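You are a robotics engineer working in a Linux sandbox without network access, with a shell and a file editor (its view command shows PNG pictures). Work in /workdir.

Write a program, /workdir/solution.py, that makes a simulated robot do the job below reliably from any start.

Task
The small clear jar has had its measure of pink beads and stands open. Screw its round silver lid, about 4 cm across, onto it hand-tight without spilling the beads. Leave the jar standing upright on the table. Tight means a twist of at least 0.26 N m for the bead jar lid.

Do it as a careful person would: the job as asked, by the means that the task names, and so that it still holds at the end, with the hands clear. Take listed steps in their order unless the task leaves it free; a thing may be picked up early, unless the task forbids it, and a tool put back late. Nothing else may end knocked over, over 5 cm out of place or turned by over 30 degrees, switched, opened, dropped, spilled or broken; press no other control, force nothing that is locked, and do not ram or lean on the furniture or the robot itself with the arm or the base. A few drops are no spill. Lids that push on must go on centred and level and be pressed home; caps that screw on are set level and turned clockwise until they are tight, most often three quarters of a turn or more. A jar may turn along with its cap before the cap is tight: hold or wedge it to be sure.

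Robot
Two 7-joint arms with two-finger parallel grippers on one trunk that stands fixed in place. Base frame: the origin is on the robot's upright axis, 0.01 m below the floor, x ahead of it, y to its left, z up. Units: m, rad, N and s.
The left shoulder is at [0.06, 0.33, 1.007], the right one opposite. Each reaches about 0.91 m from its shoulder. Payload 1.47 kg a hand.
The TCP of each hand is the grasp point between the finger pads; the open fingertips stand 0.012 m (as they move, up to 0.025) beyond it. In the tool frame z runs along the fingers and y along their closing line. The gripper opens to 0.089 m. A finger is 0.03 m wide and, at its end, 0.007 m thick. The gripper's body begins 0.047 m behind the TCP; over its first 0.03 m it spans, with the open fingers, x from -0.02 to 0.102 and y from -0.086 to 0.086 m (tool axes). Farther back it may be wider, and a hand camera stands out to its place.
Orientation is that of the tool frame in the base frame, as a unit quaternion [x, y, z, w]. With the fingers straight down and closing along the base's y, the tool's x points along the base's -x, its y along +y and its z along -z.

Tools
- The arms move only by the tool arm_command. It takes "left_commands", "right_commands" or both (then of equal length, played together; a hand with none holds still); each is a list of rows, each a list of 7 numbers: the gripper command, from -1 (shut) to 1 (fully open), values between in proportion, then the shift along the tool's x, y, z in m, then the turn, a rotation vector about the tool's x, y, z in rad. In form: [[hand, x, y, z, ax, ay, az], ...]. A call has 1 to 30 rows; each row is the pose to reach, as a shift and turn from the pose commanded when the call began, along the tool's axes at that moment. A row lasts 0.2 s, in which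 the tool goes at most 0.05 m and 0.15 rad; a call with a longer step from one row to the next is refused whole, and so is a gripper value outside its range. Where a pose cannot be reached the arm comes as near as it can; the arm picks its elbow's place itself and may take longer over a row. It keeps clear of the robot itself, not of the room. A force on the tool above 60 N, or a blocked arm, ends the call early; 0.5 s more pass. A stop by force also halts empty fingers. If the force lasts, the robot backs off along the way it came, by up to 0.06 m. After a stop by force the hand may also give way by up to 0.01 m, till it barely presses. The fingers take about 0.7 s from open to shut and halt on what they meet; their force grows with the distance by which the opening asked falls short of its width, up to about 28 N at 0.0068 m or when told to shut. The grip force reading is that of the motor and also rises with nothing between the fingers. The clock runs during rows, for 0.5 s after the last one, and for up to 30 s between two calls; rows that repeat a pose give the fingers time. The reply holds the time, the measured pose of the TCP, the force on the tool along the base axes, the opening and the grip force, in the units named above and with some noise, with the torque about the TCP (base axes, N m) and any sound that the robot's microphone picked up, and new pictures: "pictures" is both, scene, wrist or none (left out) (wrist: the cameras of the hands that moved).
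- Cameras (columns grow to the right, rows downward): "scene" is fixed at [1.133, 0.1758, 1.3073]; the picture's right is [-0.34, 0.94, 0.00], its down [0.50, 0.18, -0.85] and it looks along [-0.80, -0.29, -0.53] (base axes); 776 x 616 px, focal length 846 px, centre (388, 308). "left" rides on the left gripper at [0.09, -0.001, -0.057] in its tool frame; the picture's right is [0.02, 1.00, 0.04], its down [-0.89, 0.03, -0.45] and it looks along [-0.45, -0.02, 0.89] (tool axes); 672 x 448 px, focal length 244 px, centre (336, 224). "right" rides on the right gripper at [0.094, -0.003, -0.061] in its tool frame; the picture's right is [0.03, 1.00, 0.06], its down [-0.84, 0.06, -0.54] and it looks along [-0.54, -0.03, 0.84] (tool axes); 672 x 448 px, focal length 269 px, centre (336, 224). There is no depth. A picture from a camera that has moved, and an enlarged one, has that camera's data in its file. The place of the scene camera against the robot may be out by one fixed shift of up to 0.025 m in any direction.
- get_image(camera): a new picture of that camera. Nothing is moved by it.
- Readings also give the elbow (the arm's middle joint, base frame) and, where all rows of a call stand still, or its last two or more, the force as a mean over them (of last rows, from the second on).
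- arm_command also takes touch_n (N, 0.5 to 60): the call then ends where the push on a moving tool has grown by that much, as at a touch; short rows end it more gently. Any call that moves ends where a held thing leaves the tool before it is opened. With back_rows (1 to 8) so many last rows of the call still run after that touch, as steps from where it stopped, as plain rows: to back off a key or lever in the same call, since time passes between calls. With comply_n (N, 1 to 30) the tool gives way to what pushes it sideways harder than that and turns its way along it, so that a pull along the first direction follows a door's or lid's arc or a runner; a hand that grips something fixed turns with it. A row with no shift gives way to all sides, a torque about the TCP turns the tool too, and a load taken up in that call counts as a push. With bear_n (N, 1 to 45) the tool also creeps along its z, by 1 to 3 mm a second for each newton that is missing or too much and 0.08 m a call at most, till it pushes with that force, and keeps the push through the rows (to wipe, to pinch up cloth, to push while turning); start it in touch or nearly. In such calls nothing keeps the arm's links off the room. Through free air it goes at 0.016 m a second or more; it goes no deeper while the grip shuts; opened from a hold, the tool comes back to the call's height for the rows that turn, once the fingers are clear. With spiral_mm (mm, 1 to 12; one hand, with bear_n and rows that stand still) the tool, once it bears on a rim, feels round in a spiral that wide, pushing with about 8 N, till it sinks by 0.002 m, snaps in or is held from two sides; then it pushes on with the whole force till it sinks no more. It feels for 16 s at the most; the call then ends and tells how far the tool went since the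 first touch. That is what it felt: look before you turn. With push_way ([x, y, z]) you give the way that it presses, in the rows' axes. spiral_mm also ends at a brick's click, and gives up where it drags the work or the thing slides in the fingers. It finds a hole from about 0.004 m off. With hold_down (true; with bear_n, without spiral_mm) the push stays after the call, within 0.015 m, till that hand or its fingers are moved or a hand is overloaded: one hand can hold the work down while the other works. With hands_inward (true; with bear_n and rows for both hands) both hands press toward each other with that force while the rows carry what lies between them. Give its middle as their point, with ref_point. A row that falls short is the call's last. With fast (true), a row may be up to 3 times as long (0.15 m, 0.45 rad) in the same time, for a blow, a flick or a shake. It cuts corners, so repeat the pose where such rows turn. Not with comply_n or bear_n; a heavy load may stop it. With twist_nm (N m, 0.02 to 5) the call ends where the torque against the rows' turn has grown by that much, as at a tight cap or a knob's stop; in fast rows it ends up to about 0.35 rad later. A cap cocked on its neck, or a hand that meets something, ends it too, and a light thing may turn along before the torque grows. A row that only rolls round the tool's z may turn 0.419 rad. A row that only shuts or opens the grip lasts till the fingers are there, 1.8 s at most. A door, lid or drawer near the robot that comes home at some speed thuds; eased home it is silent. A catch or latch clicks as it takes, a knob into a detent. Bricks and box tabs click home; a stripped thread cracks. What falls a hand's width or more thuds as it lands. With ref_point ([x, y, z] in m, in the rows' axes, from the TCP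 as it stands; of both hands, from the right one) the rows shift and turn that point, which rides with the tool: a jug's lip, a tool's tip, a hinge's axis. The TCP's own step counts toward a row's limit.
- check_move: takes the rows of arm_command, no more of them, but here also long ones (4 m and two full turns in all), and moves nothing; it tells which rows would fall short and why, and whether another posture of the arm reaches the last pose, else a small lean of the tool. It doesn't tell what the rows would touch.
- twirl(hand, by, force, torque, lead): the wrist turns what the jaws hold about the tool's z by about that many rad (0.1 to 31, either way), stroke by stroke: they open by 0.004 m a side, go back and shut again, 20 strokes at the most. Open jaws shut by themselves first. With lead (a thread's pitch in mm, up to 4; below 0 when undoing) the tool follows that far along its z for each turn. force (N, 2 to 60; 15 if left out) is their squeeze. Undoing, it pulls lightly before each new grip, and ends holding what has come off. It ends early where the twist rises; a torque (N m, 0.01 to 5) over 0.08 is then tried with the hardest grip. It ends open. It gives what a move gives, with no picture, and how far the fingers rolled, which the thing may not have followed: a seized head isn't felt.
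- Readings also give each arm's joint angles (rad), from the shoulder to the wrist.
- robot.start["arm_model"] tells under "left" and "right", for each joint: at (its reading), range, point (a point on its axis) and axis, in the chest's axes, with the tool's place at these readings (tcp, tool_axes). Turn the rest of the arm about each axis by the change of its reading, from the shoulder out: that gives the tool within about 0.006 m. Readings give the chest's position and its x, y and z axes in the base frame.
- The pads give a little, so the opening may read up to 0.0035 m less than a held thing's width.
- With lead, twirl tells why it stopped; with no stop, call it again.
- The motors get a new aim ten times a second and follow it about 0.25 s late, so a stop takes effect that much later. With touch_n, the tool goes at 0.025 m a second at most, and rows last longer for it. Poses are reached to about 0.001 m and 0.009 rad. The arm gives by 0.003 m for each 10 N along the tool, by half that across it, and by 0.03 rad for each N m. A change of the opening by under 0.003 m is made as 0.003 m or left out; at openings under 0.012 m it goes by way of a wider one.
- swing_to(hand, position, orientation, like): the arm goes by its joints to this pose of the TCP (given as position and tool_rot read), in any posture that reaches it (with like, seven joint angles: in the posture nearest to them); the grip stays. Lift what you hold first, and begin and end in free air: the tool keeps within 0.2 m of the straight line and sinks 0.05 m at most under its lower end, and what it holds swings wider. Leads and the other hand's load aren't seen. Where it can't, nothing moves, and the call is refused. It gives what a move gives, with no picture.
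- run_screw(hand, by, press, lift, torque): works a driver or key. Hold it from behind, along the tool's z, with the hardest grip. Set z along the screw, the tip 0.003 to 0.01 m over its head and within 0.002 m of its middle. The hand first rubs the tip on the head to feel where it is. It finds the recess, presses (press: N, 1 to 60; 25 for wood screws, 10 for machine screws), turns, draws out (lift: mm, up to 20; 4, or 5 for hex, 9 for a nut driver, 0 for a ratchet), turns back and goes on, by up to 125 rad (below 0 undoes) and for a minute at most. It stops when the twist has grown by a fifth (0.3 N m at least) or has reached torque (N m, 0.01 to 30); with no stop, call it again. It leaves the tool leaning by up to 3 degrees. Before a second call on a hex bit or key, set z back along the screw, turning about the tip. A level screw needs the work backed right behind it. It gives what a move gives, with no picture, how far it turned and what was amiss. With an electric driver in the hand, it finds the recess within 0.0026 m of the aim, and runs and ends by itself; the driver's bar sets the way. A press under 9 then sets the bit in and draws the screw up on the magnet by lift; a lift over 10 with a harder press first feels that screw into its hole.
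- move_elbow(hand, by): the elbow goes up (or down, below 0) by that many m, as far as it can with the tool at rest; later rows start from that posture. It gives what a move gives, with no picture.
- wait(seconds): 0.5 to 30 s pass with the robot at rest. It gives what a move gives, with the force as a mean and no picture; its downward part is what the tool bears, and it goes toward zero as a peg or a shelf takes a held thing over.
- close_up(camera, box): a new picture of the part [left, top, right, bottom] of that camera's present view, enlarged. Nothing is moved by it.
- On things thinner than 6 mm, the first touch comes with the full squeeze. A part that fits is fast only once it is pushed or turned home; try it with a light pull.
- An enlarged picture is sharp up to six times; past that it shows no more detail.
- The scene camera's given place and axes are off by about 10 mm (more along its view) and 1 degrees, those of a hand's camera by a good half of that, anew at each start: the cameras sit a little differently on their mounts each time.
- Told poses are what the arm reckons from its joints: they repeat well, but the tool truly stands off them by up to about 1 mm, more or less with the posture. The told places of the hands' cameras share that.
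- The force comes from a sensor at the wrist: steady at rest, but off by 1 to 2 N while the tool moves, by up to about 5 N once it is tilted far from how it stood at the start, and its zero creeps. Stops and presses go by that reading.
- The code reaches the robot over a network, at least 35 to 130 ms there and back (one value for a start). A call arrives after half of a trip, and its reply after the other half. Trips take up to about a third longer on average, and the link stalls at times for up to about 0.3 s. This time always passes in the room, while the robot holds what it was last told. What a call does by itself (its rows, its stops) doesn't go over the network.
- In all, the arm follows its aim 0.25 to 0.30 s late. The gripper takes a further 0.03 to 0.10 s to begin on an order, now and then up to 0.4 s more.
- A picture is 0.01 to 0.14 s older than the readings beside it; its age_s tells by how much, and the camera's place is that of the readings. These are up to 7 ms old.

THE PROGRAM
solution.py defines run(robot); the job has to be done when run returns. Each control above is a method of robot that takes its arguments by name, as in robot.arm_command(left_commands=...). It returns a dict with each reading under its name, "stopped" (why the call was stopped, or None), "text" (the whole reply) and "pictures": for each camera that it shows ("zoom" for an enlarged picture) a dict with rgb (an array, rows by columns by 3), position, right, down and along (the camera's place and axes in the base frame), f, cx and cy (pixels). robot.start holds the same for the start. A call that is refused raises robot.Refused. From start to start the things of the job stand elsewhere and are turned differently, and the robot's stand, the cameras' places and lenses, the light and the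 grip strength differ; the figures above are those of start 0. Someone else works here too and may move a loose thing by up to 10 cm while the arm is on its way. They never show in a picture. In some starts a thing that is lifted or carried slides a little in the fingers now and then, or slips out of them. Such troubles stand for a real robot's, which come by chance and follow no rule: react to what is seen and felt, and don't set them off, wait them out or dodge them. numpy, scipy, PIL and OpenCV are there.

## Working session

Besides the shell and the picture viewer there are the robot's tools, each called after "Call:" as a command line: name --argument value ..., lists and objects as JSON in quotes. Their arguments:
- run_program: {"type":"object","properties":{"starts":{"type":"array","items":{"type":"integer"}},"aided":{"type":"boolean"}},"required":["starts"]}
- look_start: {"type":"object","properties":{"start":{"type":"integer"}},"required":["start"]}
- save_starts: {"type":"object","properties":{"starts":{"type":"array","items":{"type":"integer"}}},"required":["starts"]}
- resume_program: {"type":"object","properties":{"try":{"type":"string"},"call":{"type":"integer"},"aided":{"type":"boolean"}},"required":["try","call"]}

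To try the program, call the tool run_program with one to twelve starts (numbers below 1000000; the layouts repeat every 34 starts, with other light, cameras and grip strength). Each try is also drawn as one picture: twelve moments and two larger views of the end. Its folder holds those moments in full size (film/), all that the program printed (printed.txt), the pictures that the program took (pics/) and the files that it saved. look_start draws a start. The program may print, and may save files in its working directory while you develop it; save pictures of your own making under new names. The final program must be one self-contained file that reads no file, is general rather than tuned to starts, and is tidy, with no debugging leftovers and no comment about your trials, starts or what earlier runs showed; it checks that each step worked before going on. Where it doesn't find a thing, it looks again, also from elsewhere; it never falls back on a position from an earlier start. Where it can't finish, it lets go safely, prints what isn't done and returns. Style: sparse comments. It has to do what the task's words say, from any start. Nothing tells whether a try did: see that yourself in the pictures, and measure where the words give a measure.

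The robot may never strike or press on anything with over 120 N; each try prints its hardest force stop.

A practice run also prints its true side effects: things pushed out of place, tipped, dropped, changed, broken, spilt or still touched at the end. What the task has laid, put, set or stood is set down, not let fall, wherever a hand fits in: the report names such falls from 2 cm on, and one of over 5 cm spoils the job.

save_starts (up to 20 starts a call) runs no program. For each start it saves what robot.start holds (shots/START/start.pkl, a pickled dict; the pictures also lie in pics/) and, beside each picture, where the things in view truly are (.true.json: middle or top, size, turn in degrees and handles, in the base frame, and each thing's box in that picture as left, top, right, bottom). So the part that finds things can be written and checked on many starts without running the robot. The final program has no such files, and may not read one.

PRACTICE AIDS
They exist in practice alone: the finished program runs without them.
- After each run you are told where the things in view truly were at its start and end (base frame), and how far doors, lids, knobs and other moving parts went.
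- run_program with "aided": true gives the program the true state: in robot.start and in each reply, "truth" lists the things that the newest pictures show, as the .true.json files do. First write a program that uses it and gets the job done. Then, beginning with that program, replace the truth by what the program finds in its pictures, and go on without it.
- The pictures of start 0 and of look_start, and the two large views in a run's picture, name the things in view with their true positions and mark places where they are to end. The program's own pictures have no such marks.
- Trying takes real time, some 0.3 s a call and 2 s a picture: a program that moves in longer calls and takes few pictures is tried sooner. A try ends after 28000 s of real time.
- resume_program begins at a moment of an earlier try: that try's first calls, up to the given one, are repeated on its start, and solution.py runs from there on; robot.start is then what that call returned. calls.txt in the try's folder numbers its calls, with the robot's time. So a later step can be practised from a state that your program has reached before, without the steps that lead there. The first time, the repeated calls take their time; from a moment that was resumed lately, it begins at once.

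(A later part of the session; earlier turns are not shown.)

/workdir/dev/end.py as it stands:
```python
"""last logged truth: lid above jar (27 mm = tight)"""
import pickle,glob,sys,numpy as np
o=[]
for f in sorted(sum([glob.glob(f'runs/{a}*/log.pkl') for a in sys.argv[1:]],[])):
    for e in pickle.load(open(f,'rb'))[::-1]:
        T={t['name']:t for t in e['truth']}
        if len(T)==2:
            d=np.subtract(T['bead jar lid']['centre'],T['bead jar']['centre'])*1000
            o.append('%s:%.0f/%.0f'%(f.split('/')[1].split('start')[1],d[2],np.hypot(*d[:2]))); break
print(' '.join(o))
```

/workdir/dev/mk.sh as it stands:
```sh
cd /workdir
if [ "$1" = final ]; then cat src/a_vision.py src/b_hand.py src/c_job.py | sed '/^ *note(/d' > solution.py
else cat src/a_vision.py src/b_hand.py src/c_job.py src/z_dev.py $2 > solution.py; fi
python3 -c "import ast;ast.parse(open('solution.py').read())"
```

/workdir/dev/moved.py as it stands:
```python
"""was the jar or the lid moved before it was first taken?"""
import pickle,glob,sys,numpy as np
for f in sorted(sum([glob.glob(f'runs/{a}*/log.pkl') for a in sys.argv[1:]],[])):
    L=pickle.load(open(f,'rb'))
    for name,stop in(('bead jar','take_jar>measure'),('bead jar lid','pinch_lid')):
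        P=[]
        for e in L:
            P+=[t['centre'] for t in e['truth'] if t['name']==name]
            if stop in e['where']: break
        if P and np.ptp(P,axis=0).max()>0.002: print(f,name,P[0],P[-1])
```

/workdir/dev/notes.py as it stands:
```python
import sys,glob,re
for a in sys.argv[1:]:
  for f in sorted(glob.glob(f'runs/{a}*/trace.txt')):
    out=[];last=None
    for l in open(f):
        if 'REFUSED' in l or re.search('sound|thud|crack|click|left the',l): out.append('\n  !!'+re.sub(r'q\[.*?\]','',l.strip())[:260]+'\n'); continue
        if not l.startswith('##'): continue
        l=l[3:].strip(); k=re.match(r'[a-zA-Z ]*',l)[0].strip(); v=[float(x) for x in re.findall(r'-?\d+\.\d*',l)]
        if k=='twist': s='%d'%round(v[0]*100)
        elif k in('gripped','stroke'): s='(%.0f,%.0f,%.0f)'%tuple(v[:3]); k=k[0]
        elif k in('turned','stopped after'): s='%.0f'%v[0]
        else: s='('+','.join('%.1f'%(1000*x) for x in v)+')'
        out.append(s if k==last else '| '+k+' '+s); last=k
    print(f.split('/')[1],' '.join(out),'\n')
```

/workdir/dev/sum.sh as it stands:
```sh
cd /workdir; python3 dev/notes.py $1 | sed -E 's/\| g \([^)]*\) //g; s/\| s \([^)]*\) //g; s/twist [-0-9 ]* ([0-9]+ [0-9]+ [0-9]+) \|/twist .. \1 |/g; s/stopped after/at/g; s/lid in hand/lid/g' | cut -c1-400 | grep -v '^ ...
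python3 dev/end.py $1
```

```bash
cd /workdir && sh dev/sum.sh 040; sh dev/mk.sh final; md5sum solution.py; grep -n "note(\|truth" solution.py; awk 'length>120' solution.py; sed -n '/^INSET/,/^ATTEMPTS/p;/def regrip/,/def rise/p' solution.py
```

```text
040_start15 
  !!24 work>hold_jar>swing swing_to REFUSED it found no way there; nothing moved
 | lid (1.1,-0.4,0.4) | touch (0.3,0.2,4.4) | pull (1.9,-1.4) | at 250 | twist .. 45 49 56 | gap (5.5) | at 264 | twist .. 20 37 57 | gap (6.0) | at 266 | twist .. 31 52 67 | gap (9.0) | turned 267 
040_start22 | lid (0.3,-0.7,1.8) | touch (0.2,0.1,4.2) | pull (2.4,-1.7) | at 253 | twist .. 18 29 53 | gap (9.5) | at 272 | twist 22 49 63 | gap (9.5) | turned 272 
040_start24 | lid (0.1,0.0,0.4) | touch (0.3,-0.2,4.4) | pull (1.5,0.1) | at 271 | twist .. 16 35 57 | gap (10.0) | at 273 | twist 12 32 55 | gap (10.2) | turned 274 
040_start6 | lid (-0.0,0.1,-0.0) | touch (0.1,-0.1,4.5) | pull (2.8,-1.8) | at 225 | twist 14 33 57 | gap (10.1) | at 226 | twist .. 28 51 54 | gap (10.3) | turned 228 
15:27/0 22:27/0 24:27/0 6:27/0
77b2c3e15abc65b0d1a7564acbccaa87  solution.py
INSET = 0.054  # the jar's axis from the table's edge: the level hand's body hangs off the table
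HOLD_BACK, HOLD_HEIGHT = 0.011, 0.028
ELBOW_ROOM = 0.15
CLEAR, FREE_AIR = 0.11, 0.2
LID_OPENING = 0.056
TURNING_HEIGHT = JAR_HEIGHT - 0.003 + tip_length(LID_WIDTH)
HANDS_APART = FINGER_HALF + 0.006 + tip_length(LID_WIDTH)  # in height, so that the fingers cannot rub
STROKE, LEAST_TURN, PLAY = np.radians([90, 120, 8])
LEAD, TRAVEL = 0.0005, 0.003  # of the thread: m per rad, and in all
TIGHT_ENOUGH, HAND_TIGHT = 0.30, 0.52
ATTEMPTS = 8
    def regrip(self, side):
        """Take the lid anew at one end of a stroke; returns the torque read with nothing held."""
        hand = self.left
        height = self.table + TURNING_HEIGHT - min(LEAD * self.turned, TRAVEL)
        hand.grip(LID_WIDTH + 0.012)
        hand.move(at_height(self.jar + self.sideways, max(height, self.right.position[2] + HANDS_APART)),
                  tool_axes(self.heading + side * STROKE / 2, 90))
        hand.settle(0.001)
        zero = hand.twist
        hand.grip(0)
        if not hand.holds(LID_WIDTH):
            raise Trouble("lost hold of the lid")
        return zero

    def stroke(self):
        """Turn the lid on by one stroke, in small steps once it resists.

        Tells whether it is tight, that is, whether it stood up to the new grip at once.
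        """
        hand, end = self.left, tool_axes(self.heading - STROKE / 2, 90)
        zero = self.regrip(1)
        hand.nudge(-0.0008 * UP, speed=0.01)
        if not hand.move(hand.aim[0] - LEAD * STROKE * UP, end, spin=0.3, twist_nm=0.11):
            self.turned += STROKE
            return False
        left_over = azimuth(hand.rot.T @ end[:, 0])
        free, step, self.torque = STROKE - left_over, 0.015, 0.0
        for _ in range(int((min(left_over, 0.4) + 0.15) / step)):
            hand.roll(step)
            self.torque = max(self.torque, hand.twist - zero)
            if self.torque > HAND_TIGHT:
                break
            if self.torque < TIGHT_ENOUGH:
                free += step
        self.turned += free
        return free < PLAY

    def screw(self):
        came_tight = any(self.stroke() for _ in range(10))
        self.tight = self.capped = came_tight and self.turned > LEAST_TURN
        if came_tight and not self.tight:
            for _ in range(2):
                self.regrip(-1)
                self.left.roll(-self.turned / 2, spin=0.2, twist_nm=0.8)
        if not self.tight:
            raise Trouble("the lid jammed early" if came_tight else "the lid turns without coming tight")

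    def rise(self, hand):
```

```bash
cd /workdir && sed -i 's|self.left.roll(-self.turned / 2, spin=0.2, twist_nm=0.8)|self.left.roll(-STROKE, spin=0.2, twist_nm=0.8)|' src/c_job.py && sh dev/mk.sh final && cp -r src src_041 && cp solution.py final_041.py && md5sum solution.py
```

```text
819e22b3dc47f9f37d8da83f791d9ef8  solution.py
```

Call:
run_program --starts '[3400,3401,3402,3403,3404,3405,3406,3407,3408,3409,3410,3411]'

```text
start 3400: the program ran to its end; ended at 200 s after 140 calls; force stops 0; side effects: none; picture: runs/041_start3400/film.png
truly, at the start (base frame, m): bead jar middle [0.744, -0.118, 0.799], turned 7.0 degrees; bead jar lid middle [0.704, 0.039, 0.775], turned -92.0 degrees
truly, at the end (base frame, m): bead jar middle [0.745, -0.118, 0.799], turned 3.0 degrees
truly, parts that move: striped card cover turns from 0 (shut) to 110 (open) degrees: 20.8 at the start, 20.8 to 20.8 on the way, 20.8 at the end; pink envelope flap turns from 180 (shut) to 10 (open) degrees: 172 at the start, 172 to 172 on the way, 172 at the end; kraft greeting card cover turns from 0 (shut) to 110 (open) degrees: 50 at the start, 50 to 50 on the way, 50 at the end
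Done: the lid came tight at 0.54 N m after 272 degrees

start 3401: the program ran to its end; ended at 212 s after 158 calls; force stops 0; side effects: none; picture: runs/041_start3401/film.png
truly, at the start (base frame, m): bead jar middle [0.599, 0.019, 0.787], turned 83.0 degrees; bead jar lid middle [0.708, 0.002, 0.764], turned -92.0 degrees
truly, at the end (base frame, m): bead jar middle [0.598, 0.019, 0.787], turned 78.0 degrees
truly, parts that move: striped card cover turns from 0 (shut) to 110 (open) degrees: 20.8 at the start, 20.8 to 20.8 on the way, 20.8 at the end; kraft greeting card cover turns from 0 (shut) to 110 (open) degrees: 50 at the start, 50 to 50 on the way, 50 at the end
Done: the lid came tight at 0.69 N m after 274 degrees

start 3402: the program ran to its end; ended at 189 s after 114 calls; force stops 0; side effects: none; picture: runs/041_start3402/film.png
truly, at the start (base frame, m): bead jar middle [0.768, -0.332, 0.786], turned -96.0 degrees; bead jar lid middle [0.671, 0.021, 0.763], turned -92.0 degrees; envelope middle [0.787, -0.494, 0.759], turned -125.0 degrees
truly, at the end (base frame, m): bead jar middle [0.767, -0.332, 0.786], turned -102.0 degrees; bead jar lid middle [0.767, -0.332, 0.813], turned 26.0 degrees
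truly, parts that move: striped card cover turns from 0 (shut) to 110 (open) degrees: 20.8 at the start, 20.8 to 20.8 on the way, 20.8 at the end; blank kraft card cover turns from 0 (shut) to 110 (open) degrees: 23.2 at the start, 23.2 to 23.2 on the way, 23.2 at the end; pink envelope flap turns from 180 (shut) to 10 (open) degrees: 172 at the start, 172 to 172 on the way, 172 at the end; kraft greeting card cover turns from 0 (shut) to 110 (open) degrees: 50 at the start, 50 to 50 on the way, 50 at the end
Done: the lid came tight at 0.60 N m after 271 degrees

start 3403: the program ran to its end; ended at 196 s after 146 calls; force stops 0; side effects: none; picture: runs/041_start3403/film.png
truly, at the start (base frame, m): bead jar middle [0.594, 0.084, 0.789], turned -154.0 degrees; bead jar lid middle [0.67, 0.138, 0.766], turned -84.0 degrees
truly, at the end (base frame, m): bead jar middle [0.595, 0.086, 0.789], turned -153.0 degrees; bead jar lid middle [0.595, 0.086, 0.816], turned 64.0 degrees
truly, parts that move: striped card cover turns from 0 (shut) to 110 (open) degrees: 20.8 at the start, 20.8 to 20.8 on the way, 20.8 at the end; pink envelope flap turns from 180 (shut) to 10 (open) degrees: 172 at the start, 172 to 172 on the way, 172 at the end; kraft greeting card cover turns from 0 (shut) to 110 (open) degrees: 50 at the start, 50 to 50 on the way, 50 at the end
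Done: the lid came tight at 0.62 N m after 272 degrees

start 3404: the program ran to its end; ended at 186 s after 119 calls; force stops 0; side effects: none; picture: runs/041_start3404/film.png
truly, at the start (base frame, m): bead jar middle [0.723, -0.099, 0.792], turned 88.0 degrees; envelope middle [0.763, -0.503, 0.765], turned -133.0 degrees; pink envelope flap middle [0.789, -0.527, 0.769], turned to 172.0 degrees (shut 180.0, open 10.0); word sticker middle [0.877, -0.282, 0.769], turned 178.0 degrees; word sticker middle [0.881, -0.307, 0.769], turned 178.0 degrees; word sticker middle [0.882, -0.319, 0.769], turned 178.0 degrees; word sticker middle [0.878, -0.269, 0.769], turned 178.0 degrees; word sticker middle [0.882, -0.294, 0.769], turned 178.0 degrees; word sticker middle [0.882, -0.257, 0.769], turned 178.0 degrees; bead jar lid middle [0.679, 0.037, 0.769], turned -94.0 degrees; word sticker middle [0.903, -0.283, 0.769], turned 178.0 degrees; word sticker middle [0.905, -0.27, 0.769], turned 178.0 degrees; word sticker middle [0.916, -0.32, 0.769], turned 178.0 degrees; word sticker middle [0.916, -0.308, 0.769], turned 178.0 degrees; sticker sheet middle [0.917, -0.289, 0.769], turned 178.0 degrees; word sticker middle [0.912, -0.258, 0.769], turned 178.0 degrees
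truly, at the end (base frame, m): bead jar middle [0.722, -0.097, 0.792], turned 90.0 degrees; envelope middle [0.763, -0.503, 0.765], turned -133.0 degrees
truly, parts that move: pink envelope flap turns from 180 (shut) to 10 (open) degrees: 172 at the start, 172 to 172 on the way, 172 at the end; striped card cover turns from 0 (shut) to 110 (open) degrees: 20.8 at the start, 20.8 to 20.8 on the way, 20.8 at the end
Done: the lid came tight at 0.58 N m after 273 degrees

start 3405: the program ran to its end; ended at 172 s after 114 calls; force stops 0; side effects: none; picture: runs/041_start3405/film.png
truly, at the start (base frame, m): bead jar middle [0.622, -0.18, 0.798], turned 168.0 degrees
truly, at the end (base frame, m): bead jar middle [0.624, -0.179, 0.798], turned 162.0 degrees; bead jar lid middle [0.624, -0.179, 0.825], turned 31.0 degrees
truly, parts that move: pink envelope flap turns from 180 (shut) to 10 (open) degrees: 172 at the start, 172 to 172 on the way, 172 at the end; striped card cover turns from 0 (shut) to 110 (open) degrees: 20.8 at the start, 20.8 to 20.8 on the way, 20.8 at the end; kraft greeting card cover turns from 0 (shut) to 110 (open) degrees: 50 at the start, 50 to 50 on the way, 50 at the end
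Done: the lid came tight at 0.54 N m after 272 degrees

start 3406: the program ran to its end; ended at 197 s after 133 calls; force stops 0; side effects: none; picture: runs/041_start3406/film.png
truly, at the start (base frame, m): bead jar middle [0.71, -0.124, 0.797], turned -78.0 degrees; bead jar lid middle [0.7, -0.009, 0.773], turned -91.0 degrees
truly, at the end (base frame, m): bead jar middle [0.71, -0.122, 0.797], turned -85.0 degrees; bead jar lid middle [0.71, -0.122, 0.824], turned 49.0 degrees
truly, parts that move: blank kraft card cover turns from 0 (shut) to 110 (open) degrees: 23.4 at the start, 23.4 to 23.4 on the way, 23.4 at the end; striped card cover turns from 0 (shut) to 110 (open) degrees: 20.8 at the start, 20.8 to 20.8 on the way, 20.8 at the end; kraft greeting card cover turns from 0 (shut) to 110 (open) degrees: 50 at the start, 50 to 50 on the way, 50 at the end
Done: the lid came tight at 0.58 N m after 269 degrees

start 3407: the program ran to its end; ended at 175 s after 119 calls; force stops 0; side effects: none; picture: runs/041_start3407/film.png
truly, at the start (base frame, m): bead jar middle [0.571, -0.07, 0.779], turned -54.0 degrees; bead jar lid middle [0.637, 0.015, 0.756], turned -89.0 degrees
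truly, at the end (base frame, m): bead jar middle [0.571, -0.07, 0.779], turned -52.0 degrees; bead jar lid middle [0.571, -0.07, 0.806], turned 63.0 degrees; blank kraft card cover middle [0.76, 0.484, 0.769], turned to 23.2 degrees (shut 0.0, open 110.0); blank kraft card middle [0.762, 0.481, 0.75], turned -57.0 degrees
truly, parts that move: striped card cover turns from 0 (shut) to 110 (open) degrees: 20.8 at the start, 20.8 to 20.8 on the way, 20.8 at the end; blank kraft card cover turns from 0 (shut) to 110 (open) degrees: 23.2 at the start, 23.2 to 23.2 on the way, 23.2 at the end; kraft greeting card cover turns from 0 (shut) to 110 (open) degrees: 50 at the start, 50 to 50 on the way, 50 at the end
Done: the lid came tight at 0.69 N m after 270 degrees

start 3408: the program ran to its end; ended at 198 s after 144 calls; force stops 0; side effects: none; picture: runs/041_start3408/film.png
truly, at the start (base frame, m): bead jar middle [0.626, -0.123, 0.797], turned -18.0 degrees
truly, at the end (base frame, m): bead jar middle [0.626, -0.122, 0.797], turned -23.0 degrees; bead jar lid middle [0.626, -0.122, 0.824], turned 47.0 degrees; envelope middle [0.749, -0.567, 0.77], turned -86.0 degrees
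truly, parts that move: striped card cover turns from 0 (shut) to 110 (open) degrees: 20.8 at the start, 20.8 to 20.8 on the way, 20.8 at the end
Done: the lid came tight at 0.64 N m after 270 degrees

start 3409: the program ran to its end; ended at 181 s after 121 calls; force stops 0; side effects: none; picture: runs/041_start3409/film.png
truly, at the start (base frame, m): bead jar middle [0.577, -0.022, 0.779], turned 113.0 degrees; bead jar lid middle [0.663, -0.034, 0.756], turned -96.0 degrees
truly, at the end (base frame, m): bead jar middle [0.578, -0.021, 0.779], turned 109.0 degrees
truly, parts that move: blank kraft card cover turns from 0 (shut) to 110 (open) degrees: 23.3 at the start, 23.3 to 23.3 on the way, 23.3 at the end; striped card cover turns from 0 (shut) to 110 (open) degrees: 20.8 at the start, 20.8 to 20.8 on the way, 20.8 at the end; kraft greeting card cover turns from 0 (shut) to 110 (open) degrees: 50 at the start, 50 to 50 on the way, 50 at the end
Done: the lid came tight at 0.61 N m after 273 degrees

start 3410: the program ran to its end; ended at 177 s after 119 calls; force stops 0; side effects: none; picture: runs/041_start3410/film.png
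truly, at the start (base frame, m): bead jar middle [0.669, -0.247, 0.785], turned -148.0 degrees; bead jar lid middle [0.693, 0.037, 0.762], turned -92.0 degrees
truly, at the end (base frame, m): bead jar middle [0.671, -0.245, 0.785], turned -152.0 degrees; bead jar lid middle [0.671, -0.245, 0.812], turned 30.0 degrees
truly, parts that move: pink envelope flap turns from 180 (shut) to 10 (open) degrees: 172 at the start, 172 to 172 on the way, 172 at the end; striped card cover turns from 0 (shut) to 110 (open) degrees: 20.8 at the start, 20.8 to 20.8 on the way, 20.8 at the end; kraft greeting card cover turns from 0 (shut) to 110 (open) degrees: 50 at the start, 50 to 50 on the way, 50 at the end
Done: the lid came tight at 0.63 N m after 267 degrees

start 3411: the program ran to its end; ended at 207 s after 152 calls; force stops 0; side effects: none; picture: runs/041_start3411/film.png
truly, at the start (base frame, m): bead jar middle [0.577, -0.131, 0.782], turned 90.0 degrees; bead jar lid middle [0.648, 0.098, 0.758], turned -83.0 degrees
truly, at the end (base frame, m): bead jar middle [0.579, -0.131, 0.782], turned 71.0 degrees; bead jar lid middle [0.579, -0.131, 0.809], turned 36.0 degrees
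truly, parts that move: striped card cover turns from 0 (shut) to 110 (open) degrees: 20.8 at the start, 20.8 to 20.8 on the way, 20.8 at the end; blank kraft card cover turns from 0 (shut) to 110 (open) degrees: 23.2 at the start, 23.2 to 23.2 on the way, 23.2 at the end; kraft greeting card cover turns from 0 (shut) to 110 (open) degrees: 50 at the start, 50 to 50 on the way, 50 at the end
Done: the lid came tight at 0.53 N m after 274 degrees
```

Call:
run_program --starts '[3412,3413,3414,3415,3416,3417,3418,3419,3420,3421,3422,3423]'

```text
start 3412: the program ran to its end; ended at 177 s after 119 calls; force stops 0; side effects: none; picture: runs/042_start3412/film.png
truly, at the start (base frame, m): bead jar middle [0.764, -0.102, 0.784], turned -105.0 degrees; bead jar lid middle [0.655, 0.082, 0.761], turned -91.0 degrees
truly, at the end (base frame, m): bead jar middle [0.764, -0.101, 0.784], turned -111.0 degrees
truly, parts that move: striped card cover turns from 0 (shut) to 110 (open) degrees: 20.8 at the start, 20.8 to 20.8 on the way, 20.8 at the end; blank kraft card cover turns from 0 (shut) to 110 (open) degrees: 23.2 at the start, 23.2 to 23.2 on the way, 23.2 at the end; kraft greeting card cover turns from 0 (shut) to 110 (open) degrees: 50 at the start, 50 to 50 on the way, 50 at the end
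Done: the lid came tight at 0.60 N m after 273 degrees

start 3413: the program ran to its end; ended at 181 s after 117 calls; force stops 0; side effects: none; picture: runs/042_start3413/film.png
truly, at the start (base frame, m): bead jar middle [0.726, 0.031, 0.789], turned 161.0 degrees; bead jar lid middle [0.644, 0.085, 0.765], turned -89.0 degrees
truly, at the end (base frame, m): bead jar middle [0.728, 0.03, 0.789], turned 165.0 degrees
truly, parts that move: striped card cover turns from 0 (shut) to 110 (open) degrees: 20.8 at the start, 20.8 to 20.8 on the way, 20.8 at the end; blank kraft card cover turns from 0 (shut) to 110 (open) degrees: 23.2 at the start, 23.2 to 23.2 on the way, 23.2 at the end; kraft greeting card cover turns from 0 (shut) to 110 (open) degrees: 50 at the start, 50 to 50 on the way, 50 at the end
Done: the lid came tight at 0.68 N m after 271 degrees

start 3414: the program ran to its end; ended at 174 s after 114 calls; force stops 0; side effects: none; picture: runs/042_start3414/film.png
truly, at the start (base frame, m): bead jar middle [0.595, -0.14, 0.792], turned 8.0 degrees; bead jar lid middle [0.682, 0.081, 0.768], turned -84.0 degrees
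truly, at the end (base frame, m): bead jar middle [0.596, -0.14, 0.792], turned 8.0 degrees; bead jar lid middle [0.596, -0.14, 0.819], turned 51.0 degrees; blank kraft card cover middle [0.748, 0.569, 0.782], turned to 23.4 degrees (shut 0.0, open 110.0)
truly, parts that move: striped card cover turns from 0 (shut) to 110 (open) degrees: 20.8 at the start, 20.8 to 20.8 on the way, 20.8 at the end; blank kraft card cover turns from 0 (shut) to 110 (open) degrees: 23.4 at the start, 23.4 to 23.4 on the way, 23.4 at the end; kraft greeting card cover turns from 0 (shut) to 110 (open) degrees: 50 at the start, 50 to 50 on the way, 50 at the end
Done: the lid came tight at 0.60 N m after 273 degrees

start 3415: the program ran to its end; ended at 201 s after 140 calls; force stops 0; side effects: none; picture: runs/042_start3415/film.png
truly, at the start (base frame, m): bead jar middle [0.757, -0.204, 0.781], turned -112.0 degrees; bead jar lid middle [0.719, 0.084, 0.758], turned -89.0 degrees
truly, at the end (base frame, m): bead jar middle [0.757, -0.204, 0.781], turned -119.0 degrees; bead jar lid middle [0.757, -0.204, 0.808], turned 32.0 degrees
truly, parts that move: pink envelope flap turns from 180 (shut) to 10 (open) degrees: 172 at the start, 172 to 172 on the way, 172 at the end; striped card cover turns from 0 (shut) to 110 (open) degrees: 20.8 at the start, 20.8 to 20.8 on the way, 20.8 at the end; kraft greeting card cover turns from 0 (shut) to 110 (open) degrees: 50 at the start, 50 to 50 on the way, 50 at the end
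Done: the lid came tight at 0.61 N m after 266 degrees

start 3416: the program ran to its end; ended at 187 s after 131 calls; force stops 0; side effects: none; picture: runs/042_start3416/film.png
truly, at the start (base frame, m): bead jar middle [0.748, -0.091, 0.799], turned 132.0 degrees; bead jar lid middle [0.715, 0.094, 0.775], turned -86.0 degrees
truly, at the end (base frame, m): bead jar middle [0.75, -0.091, 0.799], turned 126.0 degrees
truly, parts that move: striped card cover turns from 0 (shut) to 110 (open) degrees: 20.8 at the start, 20.8 to 20.8 on the way, 20.8 at the end; blank kraft card cover turns from 0 (shut) to 110 (open) degrees: 23.2 at the start, 23.2 to 23.2 on the way, 23.2 at the end; kraft greeting card cover turns from 0 (shut) to 110 (open) degrees: 50 at the start, 50 to 50 on the way, 50 at the end
Done: the lid came tight at 0.62 N m after 273 degrees

start 3417: the program ran to its end; ended at 186 s after 120 calls; force stops 0; side effects: none; picture: runs/042_start3417/film.png
truly, at the start (base frame, m): bead jar middle [0.712, -0.215, 0.798], turned 171.0 degrees; bead jar lid middle [0.642, -0.031, 0.774], turned -96.0 degrees
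truly, at the end (base frame, m): bead jar middle [0.713, -0.216, 0.798], turned 165.0 degrees; bead jar lid middle [0.713, -0.216, 0.825], turned 35.0 degrees
truly, parts that move: striped card cover turns from 0 (shut) to 110 (open) degrees: 20.8 at the start, 20.8 to 20.8 on the way, 20.8 at the end; blank kraft card cover turns from 0 (shut) to 110 (open) degrees: 23.2 at the start, 23.2 to 23.2 on the way, 23.2 at the end; kraft greeting card cover turns from 0 (shut) to 110 (open) degrees: 50 at the start, 50 to 50 on the way, 50 at the end
Done: the lid came tight at 0.69 N m after 270 degrees

start 3418: the program ran to its end; ended at 205 s after 145 calls; force stops 0; side effects: none; picture: runs/042_start3418/film.png
truly, at the start (base frame, m): bead jar middle [0.695, -0.195, 0.788], turned -42.0 degrees; bead jar lid middle [0.725, 0.065, 0.764], turned -88.0 degrees
truly, at the end (base frame, m): bead jar middle [0.694, -0.194, 0.788], turned -45.0 degrees; bead jar lid middle [0.694, -0.194, 0.815], turned 44.0 degrees
truly, parts that move: pink envelope flap turns from 180 (shut) to 10 (open) degrees: 172 at the start, 172 to 172 on the way, 172 at the end; striped card cover turns from 0 (shut) to 110 (open) degrees: 20.8 at the start, 20.8 to 20.8 on the way, 20.8 at the end; kraft greeting card cover turns from 0 (shut) to 110 (open) degrees: 50 at the start, 50 to 50 on the way, 50 at the end
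Done: the lid came tight at 0.59 N m after 269 degrees

start 3419: the program ran to its end; ended at 213 s after 138 calls; force stops 0; side effects: none; picture: runs/042_start3419/film.png
truly, at the start (base frame, m): bead jar middle [0.569, -0.388, 0.792], turned -87.0 degrees; bead jar lid middle [0.727, -0.063, 0.768], turned -95.0 degrees
truly, at the end (base frame, m): bead jar middle [0.57, -0.387, 0.792], turned -95.0 degrees; bead jar lid middle [0.57, -0.387, 0.819], turned 11.0 degrees
truly, parts that move: pink envelope flap turns from 180 (shut) to 10 (open) degrees: 172 at the start, 172 to 172 on the way, 172 at the end; striped card cover turns from 0 (shut) to 110 (open) degrees: 20.8 at the start, 20.8 to 20.8 on the way, 20.8 at the end; kraft greeting card cover turns from 0 (shut) to 110 (open) degrees: 50 at the start, 50 to 50 on the way, 50 at the end; blank kraft card cover turns from 0 (shut) to 110 (open) degrees: 23.2 at the start, 23.2 to 23.2 on the way, 23.2 at the end
Done: the lid came tight at 0.61 N m after 270 degrees

start 3420: the program ran to its end; ended at 179 s after 121 calls; force stops 0; side effects: none; picture: runs/042_start3420/film.png
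truly, at the start (base frame, m): bead jar middle [0.804, -0.078, 0.793], turned -60.0 degrees; bead jar lid middle [0.699, 0.105, 0.769], turned -85.0 degrees
truly, at the end (base frame, m): bead jar middle [0.803, -0.078, 0.793], turned -59.0 degrees
truly, parts that move: striped card cover turns from 0 (shut) to 110 (open) degrees: 20.8 at the start, 20.8 to 20.8 on the way, 20.8 at the end; pink envelope flap turns from 180 (shut) to 10 (open) degrees: 172 at the start, 172 to 172 on the way, 172 at the end; blank kraft card cover turns from 0 (shut) to 110 (open) degrees: 23.2 at the start, 23.2 to 23.2 on the way, 23.2 at the end; kraft greeting card cover turns from 0 (shut) to 110 (open) degrees: 50 at the start, 50 to 50 on the way, 50 at the end
Done: the lid came tight at 0.60 N m after 272 degrees

start 3421: the program ran to its end; ended at 187 s after 121 calls; force stops 0; side effects: none; picture: runs/042_start3421/film.png
truly, at the start (base frame, m): bead jar middle [0.625, 0.172, 0.797], turned 24.0 degrees; bead jar lid middle [0.639, 0.092, 0.774], turned -83.0 degrees
truly, at the end (base frame, m): bead jar middle [0.623, 0.166, 0.797], turned 31.0 degrees; bead jar lid middle [0.623, 0.166, 0.824], turned 84.0 degrees; card trimming middle [0.674, 0.622, 0.768], turned -116.0 degrees; blank kraft card cover middle [0.718, 0.585, 0.787], turned to 23.4 degrees (shut 0.0, open 110.0); blank kraft card middle [0.72, 0.582, 0.769], turned -64.0 degrees
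truly, parts that move: striped card cover turns from 0 (shut) to 110 (open) degrees: 20.8 at the start, 20.8 to 20.8 on the way, 20.8 at the end; blank kraft card cover turns from 0 (shut) to 110 (open) degrees: 23.4 at the start, 23.4 to 23.4 on the way, 23.4 at the end; kraft greeting card cover turns from 0 (shut) to 110 (open) degrees: 50 at the start, 50 to 50 on the way, 50 at the end
Done: the lid came tight at 0.61 N m after 270 degrees

start 3422: the program ran to its end; ended at 186 s after 129 calls; force stops 0; side effects: none; picture: runs/042_start3422/film.png
truly, at the start (base frame, m): bead jar middle [0.715, -0.159, 0.784], turned 98.0 degrees; bead jar lid middle [0.663, 0.048, 0.761], turned -86.0 degrees
truly, at the end (base frame, m): bead jar middle [0.715, -0.158, 0.784], turned 96.0 degrees; bead jar lid middle [0.715, -0.158, 0.811], turned 47.0 degrees
truly, parts that move: striped card cover turns from 0 (shut) to 110 (open) degrees: 20.8 at the start, 20.8 to 20.8 on the way, 20.8 at the end; blank kraft card cover turns from 0 (shut) to 110 (open) degrees: 23.2 at the start, 23.2 to 23.2 on the way, 23.2 at the end
Done: the lid came tight at 0.68 N m after 273 degrees

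start 3423: the program ran to its end; ended at 202 s after 143 calls; force stops 0; side effects: none; picture: runs/042_start3423/film.png
truly, at the start (base frame, m): bead jar middle [0.546, -0.354, 0.78], turned 124.0 degrees
truly, at the end (base frame, m): bead jar middle [0.545, -0.354, 0.78], turned 132.0 degrees; bead jar lid middle [0.545, -0.354, 0.807], turned 30.0 degrees
truly, parts that move: pink envelope flap turns from 180 (shut) to 10 (open) degrees: 172 at the start, 172 to 172 on the way, 172 at the end; striped card cover turns from 0 (shut) to 110 (open) degrees: 20.8 at the start, 20.8 to 20.8 on the way, 20.8 at the end; kraft greeting card cover turns from 0 (shut) to 110 (open) degrees: 50 at the start, 50 to 50 on the way, 50 at the end
Done: the lid came tight at 0.69 N m after 271 degrees
```

Call:
run_program --starts '[3424,3425,3426,3427,3428,3429,3430,3431,3432,3433]'

```text
start 3424: the program ran to its end; ended at 204 s after 137 calls; force stops 0; side effects: none; picture: runs/043_start3424/film.png
truly, at the start (base frame, m): bead jar middle [0.718, -0.277, 0.794], turned 143.0 degrees; bead jar lid middle [0.671, 0.017, 0.77], turned -94.0 degrees
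truly, at the end (base frame, m): bead jar middle [0.718, -0.276, 0.794], turned 144.0 degrees; bead jar lid middle [0.718, -0.276, 0.821], turned 32.0 degrees
truly, parts that move: striped card cover turns from 0 (shut) to 110 (open) degrees: 20.8 at the start, 20.8 to 20.8 on the way, 20.8 at the end; blank kraft card cover turns from 0 (shut) to 110 (open) degrees: 23.2 at the start, 23.2 to 23.2 on the way, 23.2 at the end; kraft greeting card cover turns from 0 (shut) to 110 (open) degrees: 50 at the start, 50 to 50 on the way, 50 at the end
Done: the lid came tight at 0.70 N m after 272 degrees

start 3425: the program ran to its end; ended at 195 s after 135 calls; force stops 0; side effects: none; picture: runs/043_start3425/film.png
truly, at the start (base frame, m): bead jar middle [0.63, -0.292, 0.795], turned -70.0 degrees; bead jar lid middle [0.637, 0.028, 0.772], turned -90.0 degrees
truly, at the end (base frame, m): bead jar middle [0.631, -0.294, 0.795], turned -71.0 degrees; bead jar lid middle [0.631, -0.294, 0.822], turned 35.0 degrees
truly, parts that move: striped card cover turns from 0 (shut) to 110 (open) degrees: 20.8 at the start, 20.8 to 20.8 on the way, 20.8 at the end; blank kraft card cover turns from 0 (shut) to 110 (open) degrees: 23.2 at the start, 23.2 to 23.2 on the way, 23.2 at the end; pink envelope flap turns from 180 (shut) to 10 (open) degrees: 172 at the start, 172 to 172 on the way, 172 at the end; kraft greeting card cover turns from 0 (shut) to 110 (open) degrees: 50 at the start, 50 to 50 on the way, 50 at the end
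Done: the lid came tight at 0.71 N m after 271 degrees

start 3426: the program ran to its end; ended at 193 s after 140 calls; force stops 0; side effects: none; picture: runs/043_start3426/film.png
truly, at the start (base frame, m): bead jar middle [0.638, -0.191, 0.798], turned -100.0 degrees; bead jar lid middle [0.666, 0.093, 0.774], turned -90.0 degrees
truly, at the end (base frame, m): bead jar middle [0.638, -0.191, 0.798], turned -102.0 degrees; bead jar lid middle [0.638, -0.191, 0.825], turned 39.0 degrees; envelope middle [0.794, -0.443, 0.771], turned -131.0 degrees
truly, parts that move: striped card cover turns from 0 (shut) to 110 (open) degrees: 20.8 at the start, 20.8 to 20.8 on the way, 20.8 at the end; blank kraft card cover turns from 0 (shut) to 110 (open) degrees: 23.2 at the start, 23.2 to 23.2 on the way, 23.2 at the end; pink envelope flap turns from 180 (shut) to 10 (open) degrees: 172 at the start, 172 to 172 on the way, 172 at the end
Done: the lid came tight at 0.68 N m after 265 degrees

start 3427: the program ran to its end; ended at 194 s after 135 calls; force stops 0; side effects: none; picture: runs/043_start3427/film.png
truly, at the start (base frame, m): bead jar middle [0.717, -0.092, 0.796], turned 106.0 degrees; bead jar lid middle [0.674, 0.03, 0.772], turned -89.0 degrees
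truly, at the end (base frame, m): bead jar middle [0.717, -0.093, 0.796], turned 102.0 degrees
truly, parts that move: striped card cover turns from 0 (shut) to 110 (open) degrees: 20.8 at the start, 20.8 to 20.8 on the way, 20.8 at the end; blank kraft card cover turns from 0 (shut) to 110 (open) degrees: 23.2 at the start, 23.2 to 23.2 on the way, 23.2 at the end; kraft greeting card cover turns from 0 (shut) to 110 (open) degrees: 50 at the start, 50 to 50 on the way, 50 at the end
Done: the lid came tight at 0.58 N m after 272 degrees

start 3428: the program ran to its end; ended at 203 s after 137 calls; force stops 0; side effects: none; picture: runs/043_start3428/film.png
truly, at the start (base frame, m): bead jar middle [0.768, -0.101, 0.785], turned 113.0 degrees
truly, at the end (base frame, m): bead jar middle [0.761, -0.102, 0.785], turned 93.0 degrees
truly, parts that move: blank kraft card cover turns from 0 (shut) to 110 (open) degrees: 23.2 at the start, 23.2 to 23.2 on the way, 23.2 at the end; striped card cover turns from 0 (shut) to 110 (open) degrees: 20.8 at the start, 20.8 to 20.8 on the way, 20.8 at the end
Done: the lid came tight at 0.57 N m after 279 degrees

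start 3429: the program ran to its end; ended at 195 s after 137 calls; force stops 0; side effects: none; picture: runs/043_start3429/film.png
truly, at the start (base frame, m): bead jar middle [0.618, -0.303, 0.798], turned -101.0 degrees; bead jar lid middle [0.685, 0.071, 0.774], turned -91.0 degrees
truly, at the end (base frame, m): bead jar middle [0.619, -0.306, 0.798], turned -101.0 degrees; bead jar lid middle [0.619, -0.306, 0.825], turned 27.0 degrees
truly, parts that move: striped card cover turns from 0 (shut) to 110 (open) degrees: 20.8 at the start, 20.8 to 20.8 on the way, 20.8 at the end; pink envelope flap turns from 180 (shut) to 10 (open) degrees: 172 at the start, 172 to 172 on the way, 172 at the end; blank kraft card cover turns from 0 (shut) to 110 (open) degrees: 23.2 at the start, 23.2 to 23.2 on the way, 23.2 at the end; kraft greeting card cover turns from 0 (shut) to 110 (open) degrees: 50 at the start, 50 to 50 on the way, 50 at the end
Done: the lid came tight at 0.57 N m after 271 degrees

start 3430: the program ran to its end; ended at 185 s after 126 calls; force stops 0; side effects: none; picture: runs/043_start3430/film.png
truly, at the start (base frame, m): bead jar middle [0.739, -0.06, 0.79], turned 100.0 degrees; bead jar lid middle [0.7, 0.16, 0.767], turned -84.0 degrees
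truly, at the end (base frame, m): bead jar middle [0.739, -0.059, 0.79], turned 98.0 degrees
truly, parts that move: striped card cover turns from 0 (shut) to 110 (open) degrees: 20.8 at the start, 20.8 to 20.8 on the way, 20.8 at the end; kraft greeting card cover turns from 0 (shut) to 110 (open) degrees: 50 at the start, 50 to 50 on the way, 50 at the end
Done: the lid came tight at 0.54 N m after 266 degrees

start 3431: the program ran to its end; ended at 189 s after 124 calls; force stops 0; side effects: none; picture: runs/043_start3431/film.png
truly, at the start (base frame, m): bead jar middle [0.544, 0.037, 0.789], turned 58.0 degrees; bead jar lid middle [0.645, -0.005, 0.765], turned -95.0 degrees
truly, at the end (base frame, m): bead jar middle [0.544, 0.039, 0.789], turned 54.0 degrees; bead jar lid middle [0.544, 0.039, 0.816], turned 63.0 degrees; envelope middle [0.739, -0.532, 0.761], turned -90.0 degrees
truly, parts that move: striped card cover turns from 0 (shut) to 110 (open) degrees: 20.8 at the start, 20.8 to 20.8 on the way, 20.8 at the end; blank kraft card cover turns from 0 (shut) to 110 (open) degrees: 23.4 at the start, 23.4 to 23.4 on the way, 23.4 at the end; blank cream card cover turns from 0 (shut) to 110 (open) degrees: 23.3 at the start, 23.3 to 23.3 on the way, 23.3 at the end; kraft greeting card cover turns from 0 (shut) to 110 (open) degrees: 50 at the start, 50 to 50 on the way, 50 at the end
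Done: the lid came tight at 0.59 N m after 273 degrees

start 3432: the program ran to its end; ended at 189 s after 140 calls; force stops 0; side effects: none; picture: runs/043_start3432/film.png
truly, at the start (base frame, m): bead jar middle [0.601, -0.185, 0.786], turned -169.0 degrees; bead jar lid middle [0.638, -0.011, 0.762], turned -93.0 degrees
truly, at the end (base frame, m): bead jar middle [0.6, -0.184, 0.786], turned -176.0 degrees; bead jar lid middle [0.6, -0.184, 0.813], turned 42.0 degrees; envelope middle [0.745, -0.555, 0.758], turned -110.0 degrees
truly, parts that move: striped card cover turns from 0 (shut) to 110 (open) degrees: 20.8 at the start, 20.8 to 20.8 on the way, 20.8 at the end; blank kraft card cover turns from 0 (shut) to 110 (open) degrees: 23.2 at the start, 23.2 to 23.2 on the way, 23.2 at the end; kraft greeting card cover turns from 0 (shut) to 110 (open) degrees: 50 at the start, 50 to 50 on the way, 50 at the end
Done: the lid came tight at 0.61 N m after 272 degrees

start 3433: the program ran to its end; ended at 173 s after 111 calls; force stops 0; side effects: none; picture: runs/043_start3433/film.png
truly, at the start (base frame, m): bead jar middle [0.654, -0.373, 0.799], turned -61.0 degrees; bead jar lid middle [0.65, 0.019, 0.775], turned -94.0 degrees; envelope middle [0.766, -0.524, 0.771], turned -112.0 degrees; pink envelope flap middle [0.798, -0.537, 0.776], turned to 172.0 degrees (shut 180.0, open 10.0)
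truly, at the end (base frame, m): bead jar middle [0.654, -0.372, 0.799], turned -72.0 degrees; bead jar lid middle [0.654, -0.372, 0.826], turned 19.0 degrees; envelope middle [0.766, -0.524, 0.771], turned -112.0 degrees
truly, parts that move: pink envelope flap turns from 180 (shut) to 10 (open) degrees: 172 at the start, 172 to 172 on the way, 172 at the end; striped card cover turns from 0 (shut) to 110 (open) degrees: 20.8 at the start, 20.8 to 20.8 on the way, 20.8 at the end; blank kraft card cover turns from 0 (shut) to 110 (open) degrees: 23.2 at the start, 23.2 to 23.2 on the way, 23.2 at the end; kraft greeting card cover turns from 0 (shut) to 110 (open) degrees: 50 at the start, 50 to 50 on the way, 50 at the end
Done: the lid came tight at 0.63 N m after 271 degrees
```

```bash
cd /workdir && python3 - <<'E'
import glob
from PIL import Image, ImageDraw
ds=sorted(glob.glob('runs/04[123]_*'))
W,H,cols=192,128,8
tiles=[]
for d in ds:
    z=sorted(glob.glob(d+'/pics/*_zoom.png'),key=lambda p:int(p.split('/')[-1].split('_')[0]))[-1]
    f=sorted(glob.glob(d+'/film/*.png'))[-1]
    for p in (f,z):
        im=Image.open(p).convert('RGB').resize((W,H),Image.LANCZOS); ImageDraw.Draw(im).text((3,3),d.split('start')[1],fill='yellow'); tiles.append(im)
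out=Image.new('RGB',(W*cols,H*((len(tiles)+cols-1)//cols)))
for i,t in enumerate(tiles): out.paste(t,(W*(i%cols),H*(i//cols)))
out.save('/tmp/last.png')
E
cat runs/04[123]_*/printed.txt | sort | sed -n '1p;$p'; grep -l Setback runs/04[123]_*/printed.txt; md5sum solution.py runs/043_start3433/solution.py
```

```text
Done: the lid came tight at 0.53 N m after 274 degrees
Done: the lid came tight at 0.71 N m after 271 degrees
819e22b3dc47f9f37d8da83f791d9ef8  solution.py
819e22b3dc47f9f37d8da83f791d9ef8  runs/043_start3433/solution.py
```

View /tmp/last.png

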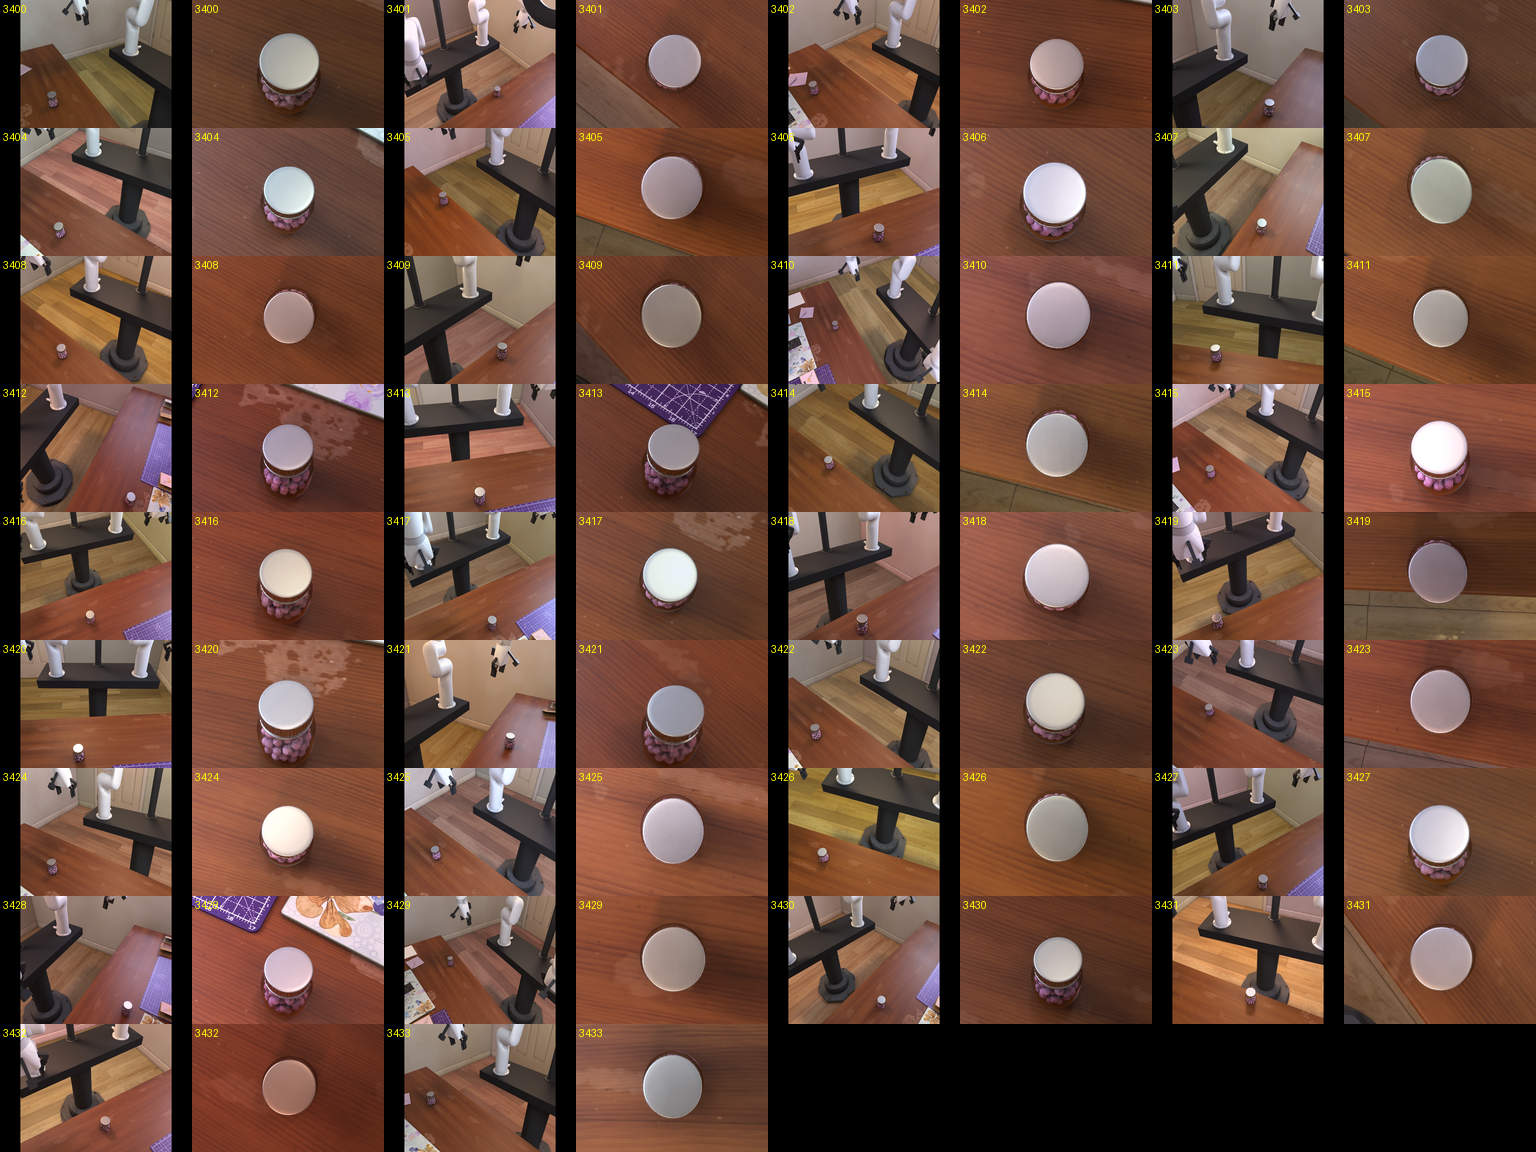

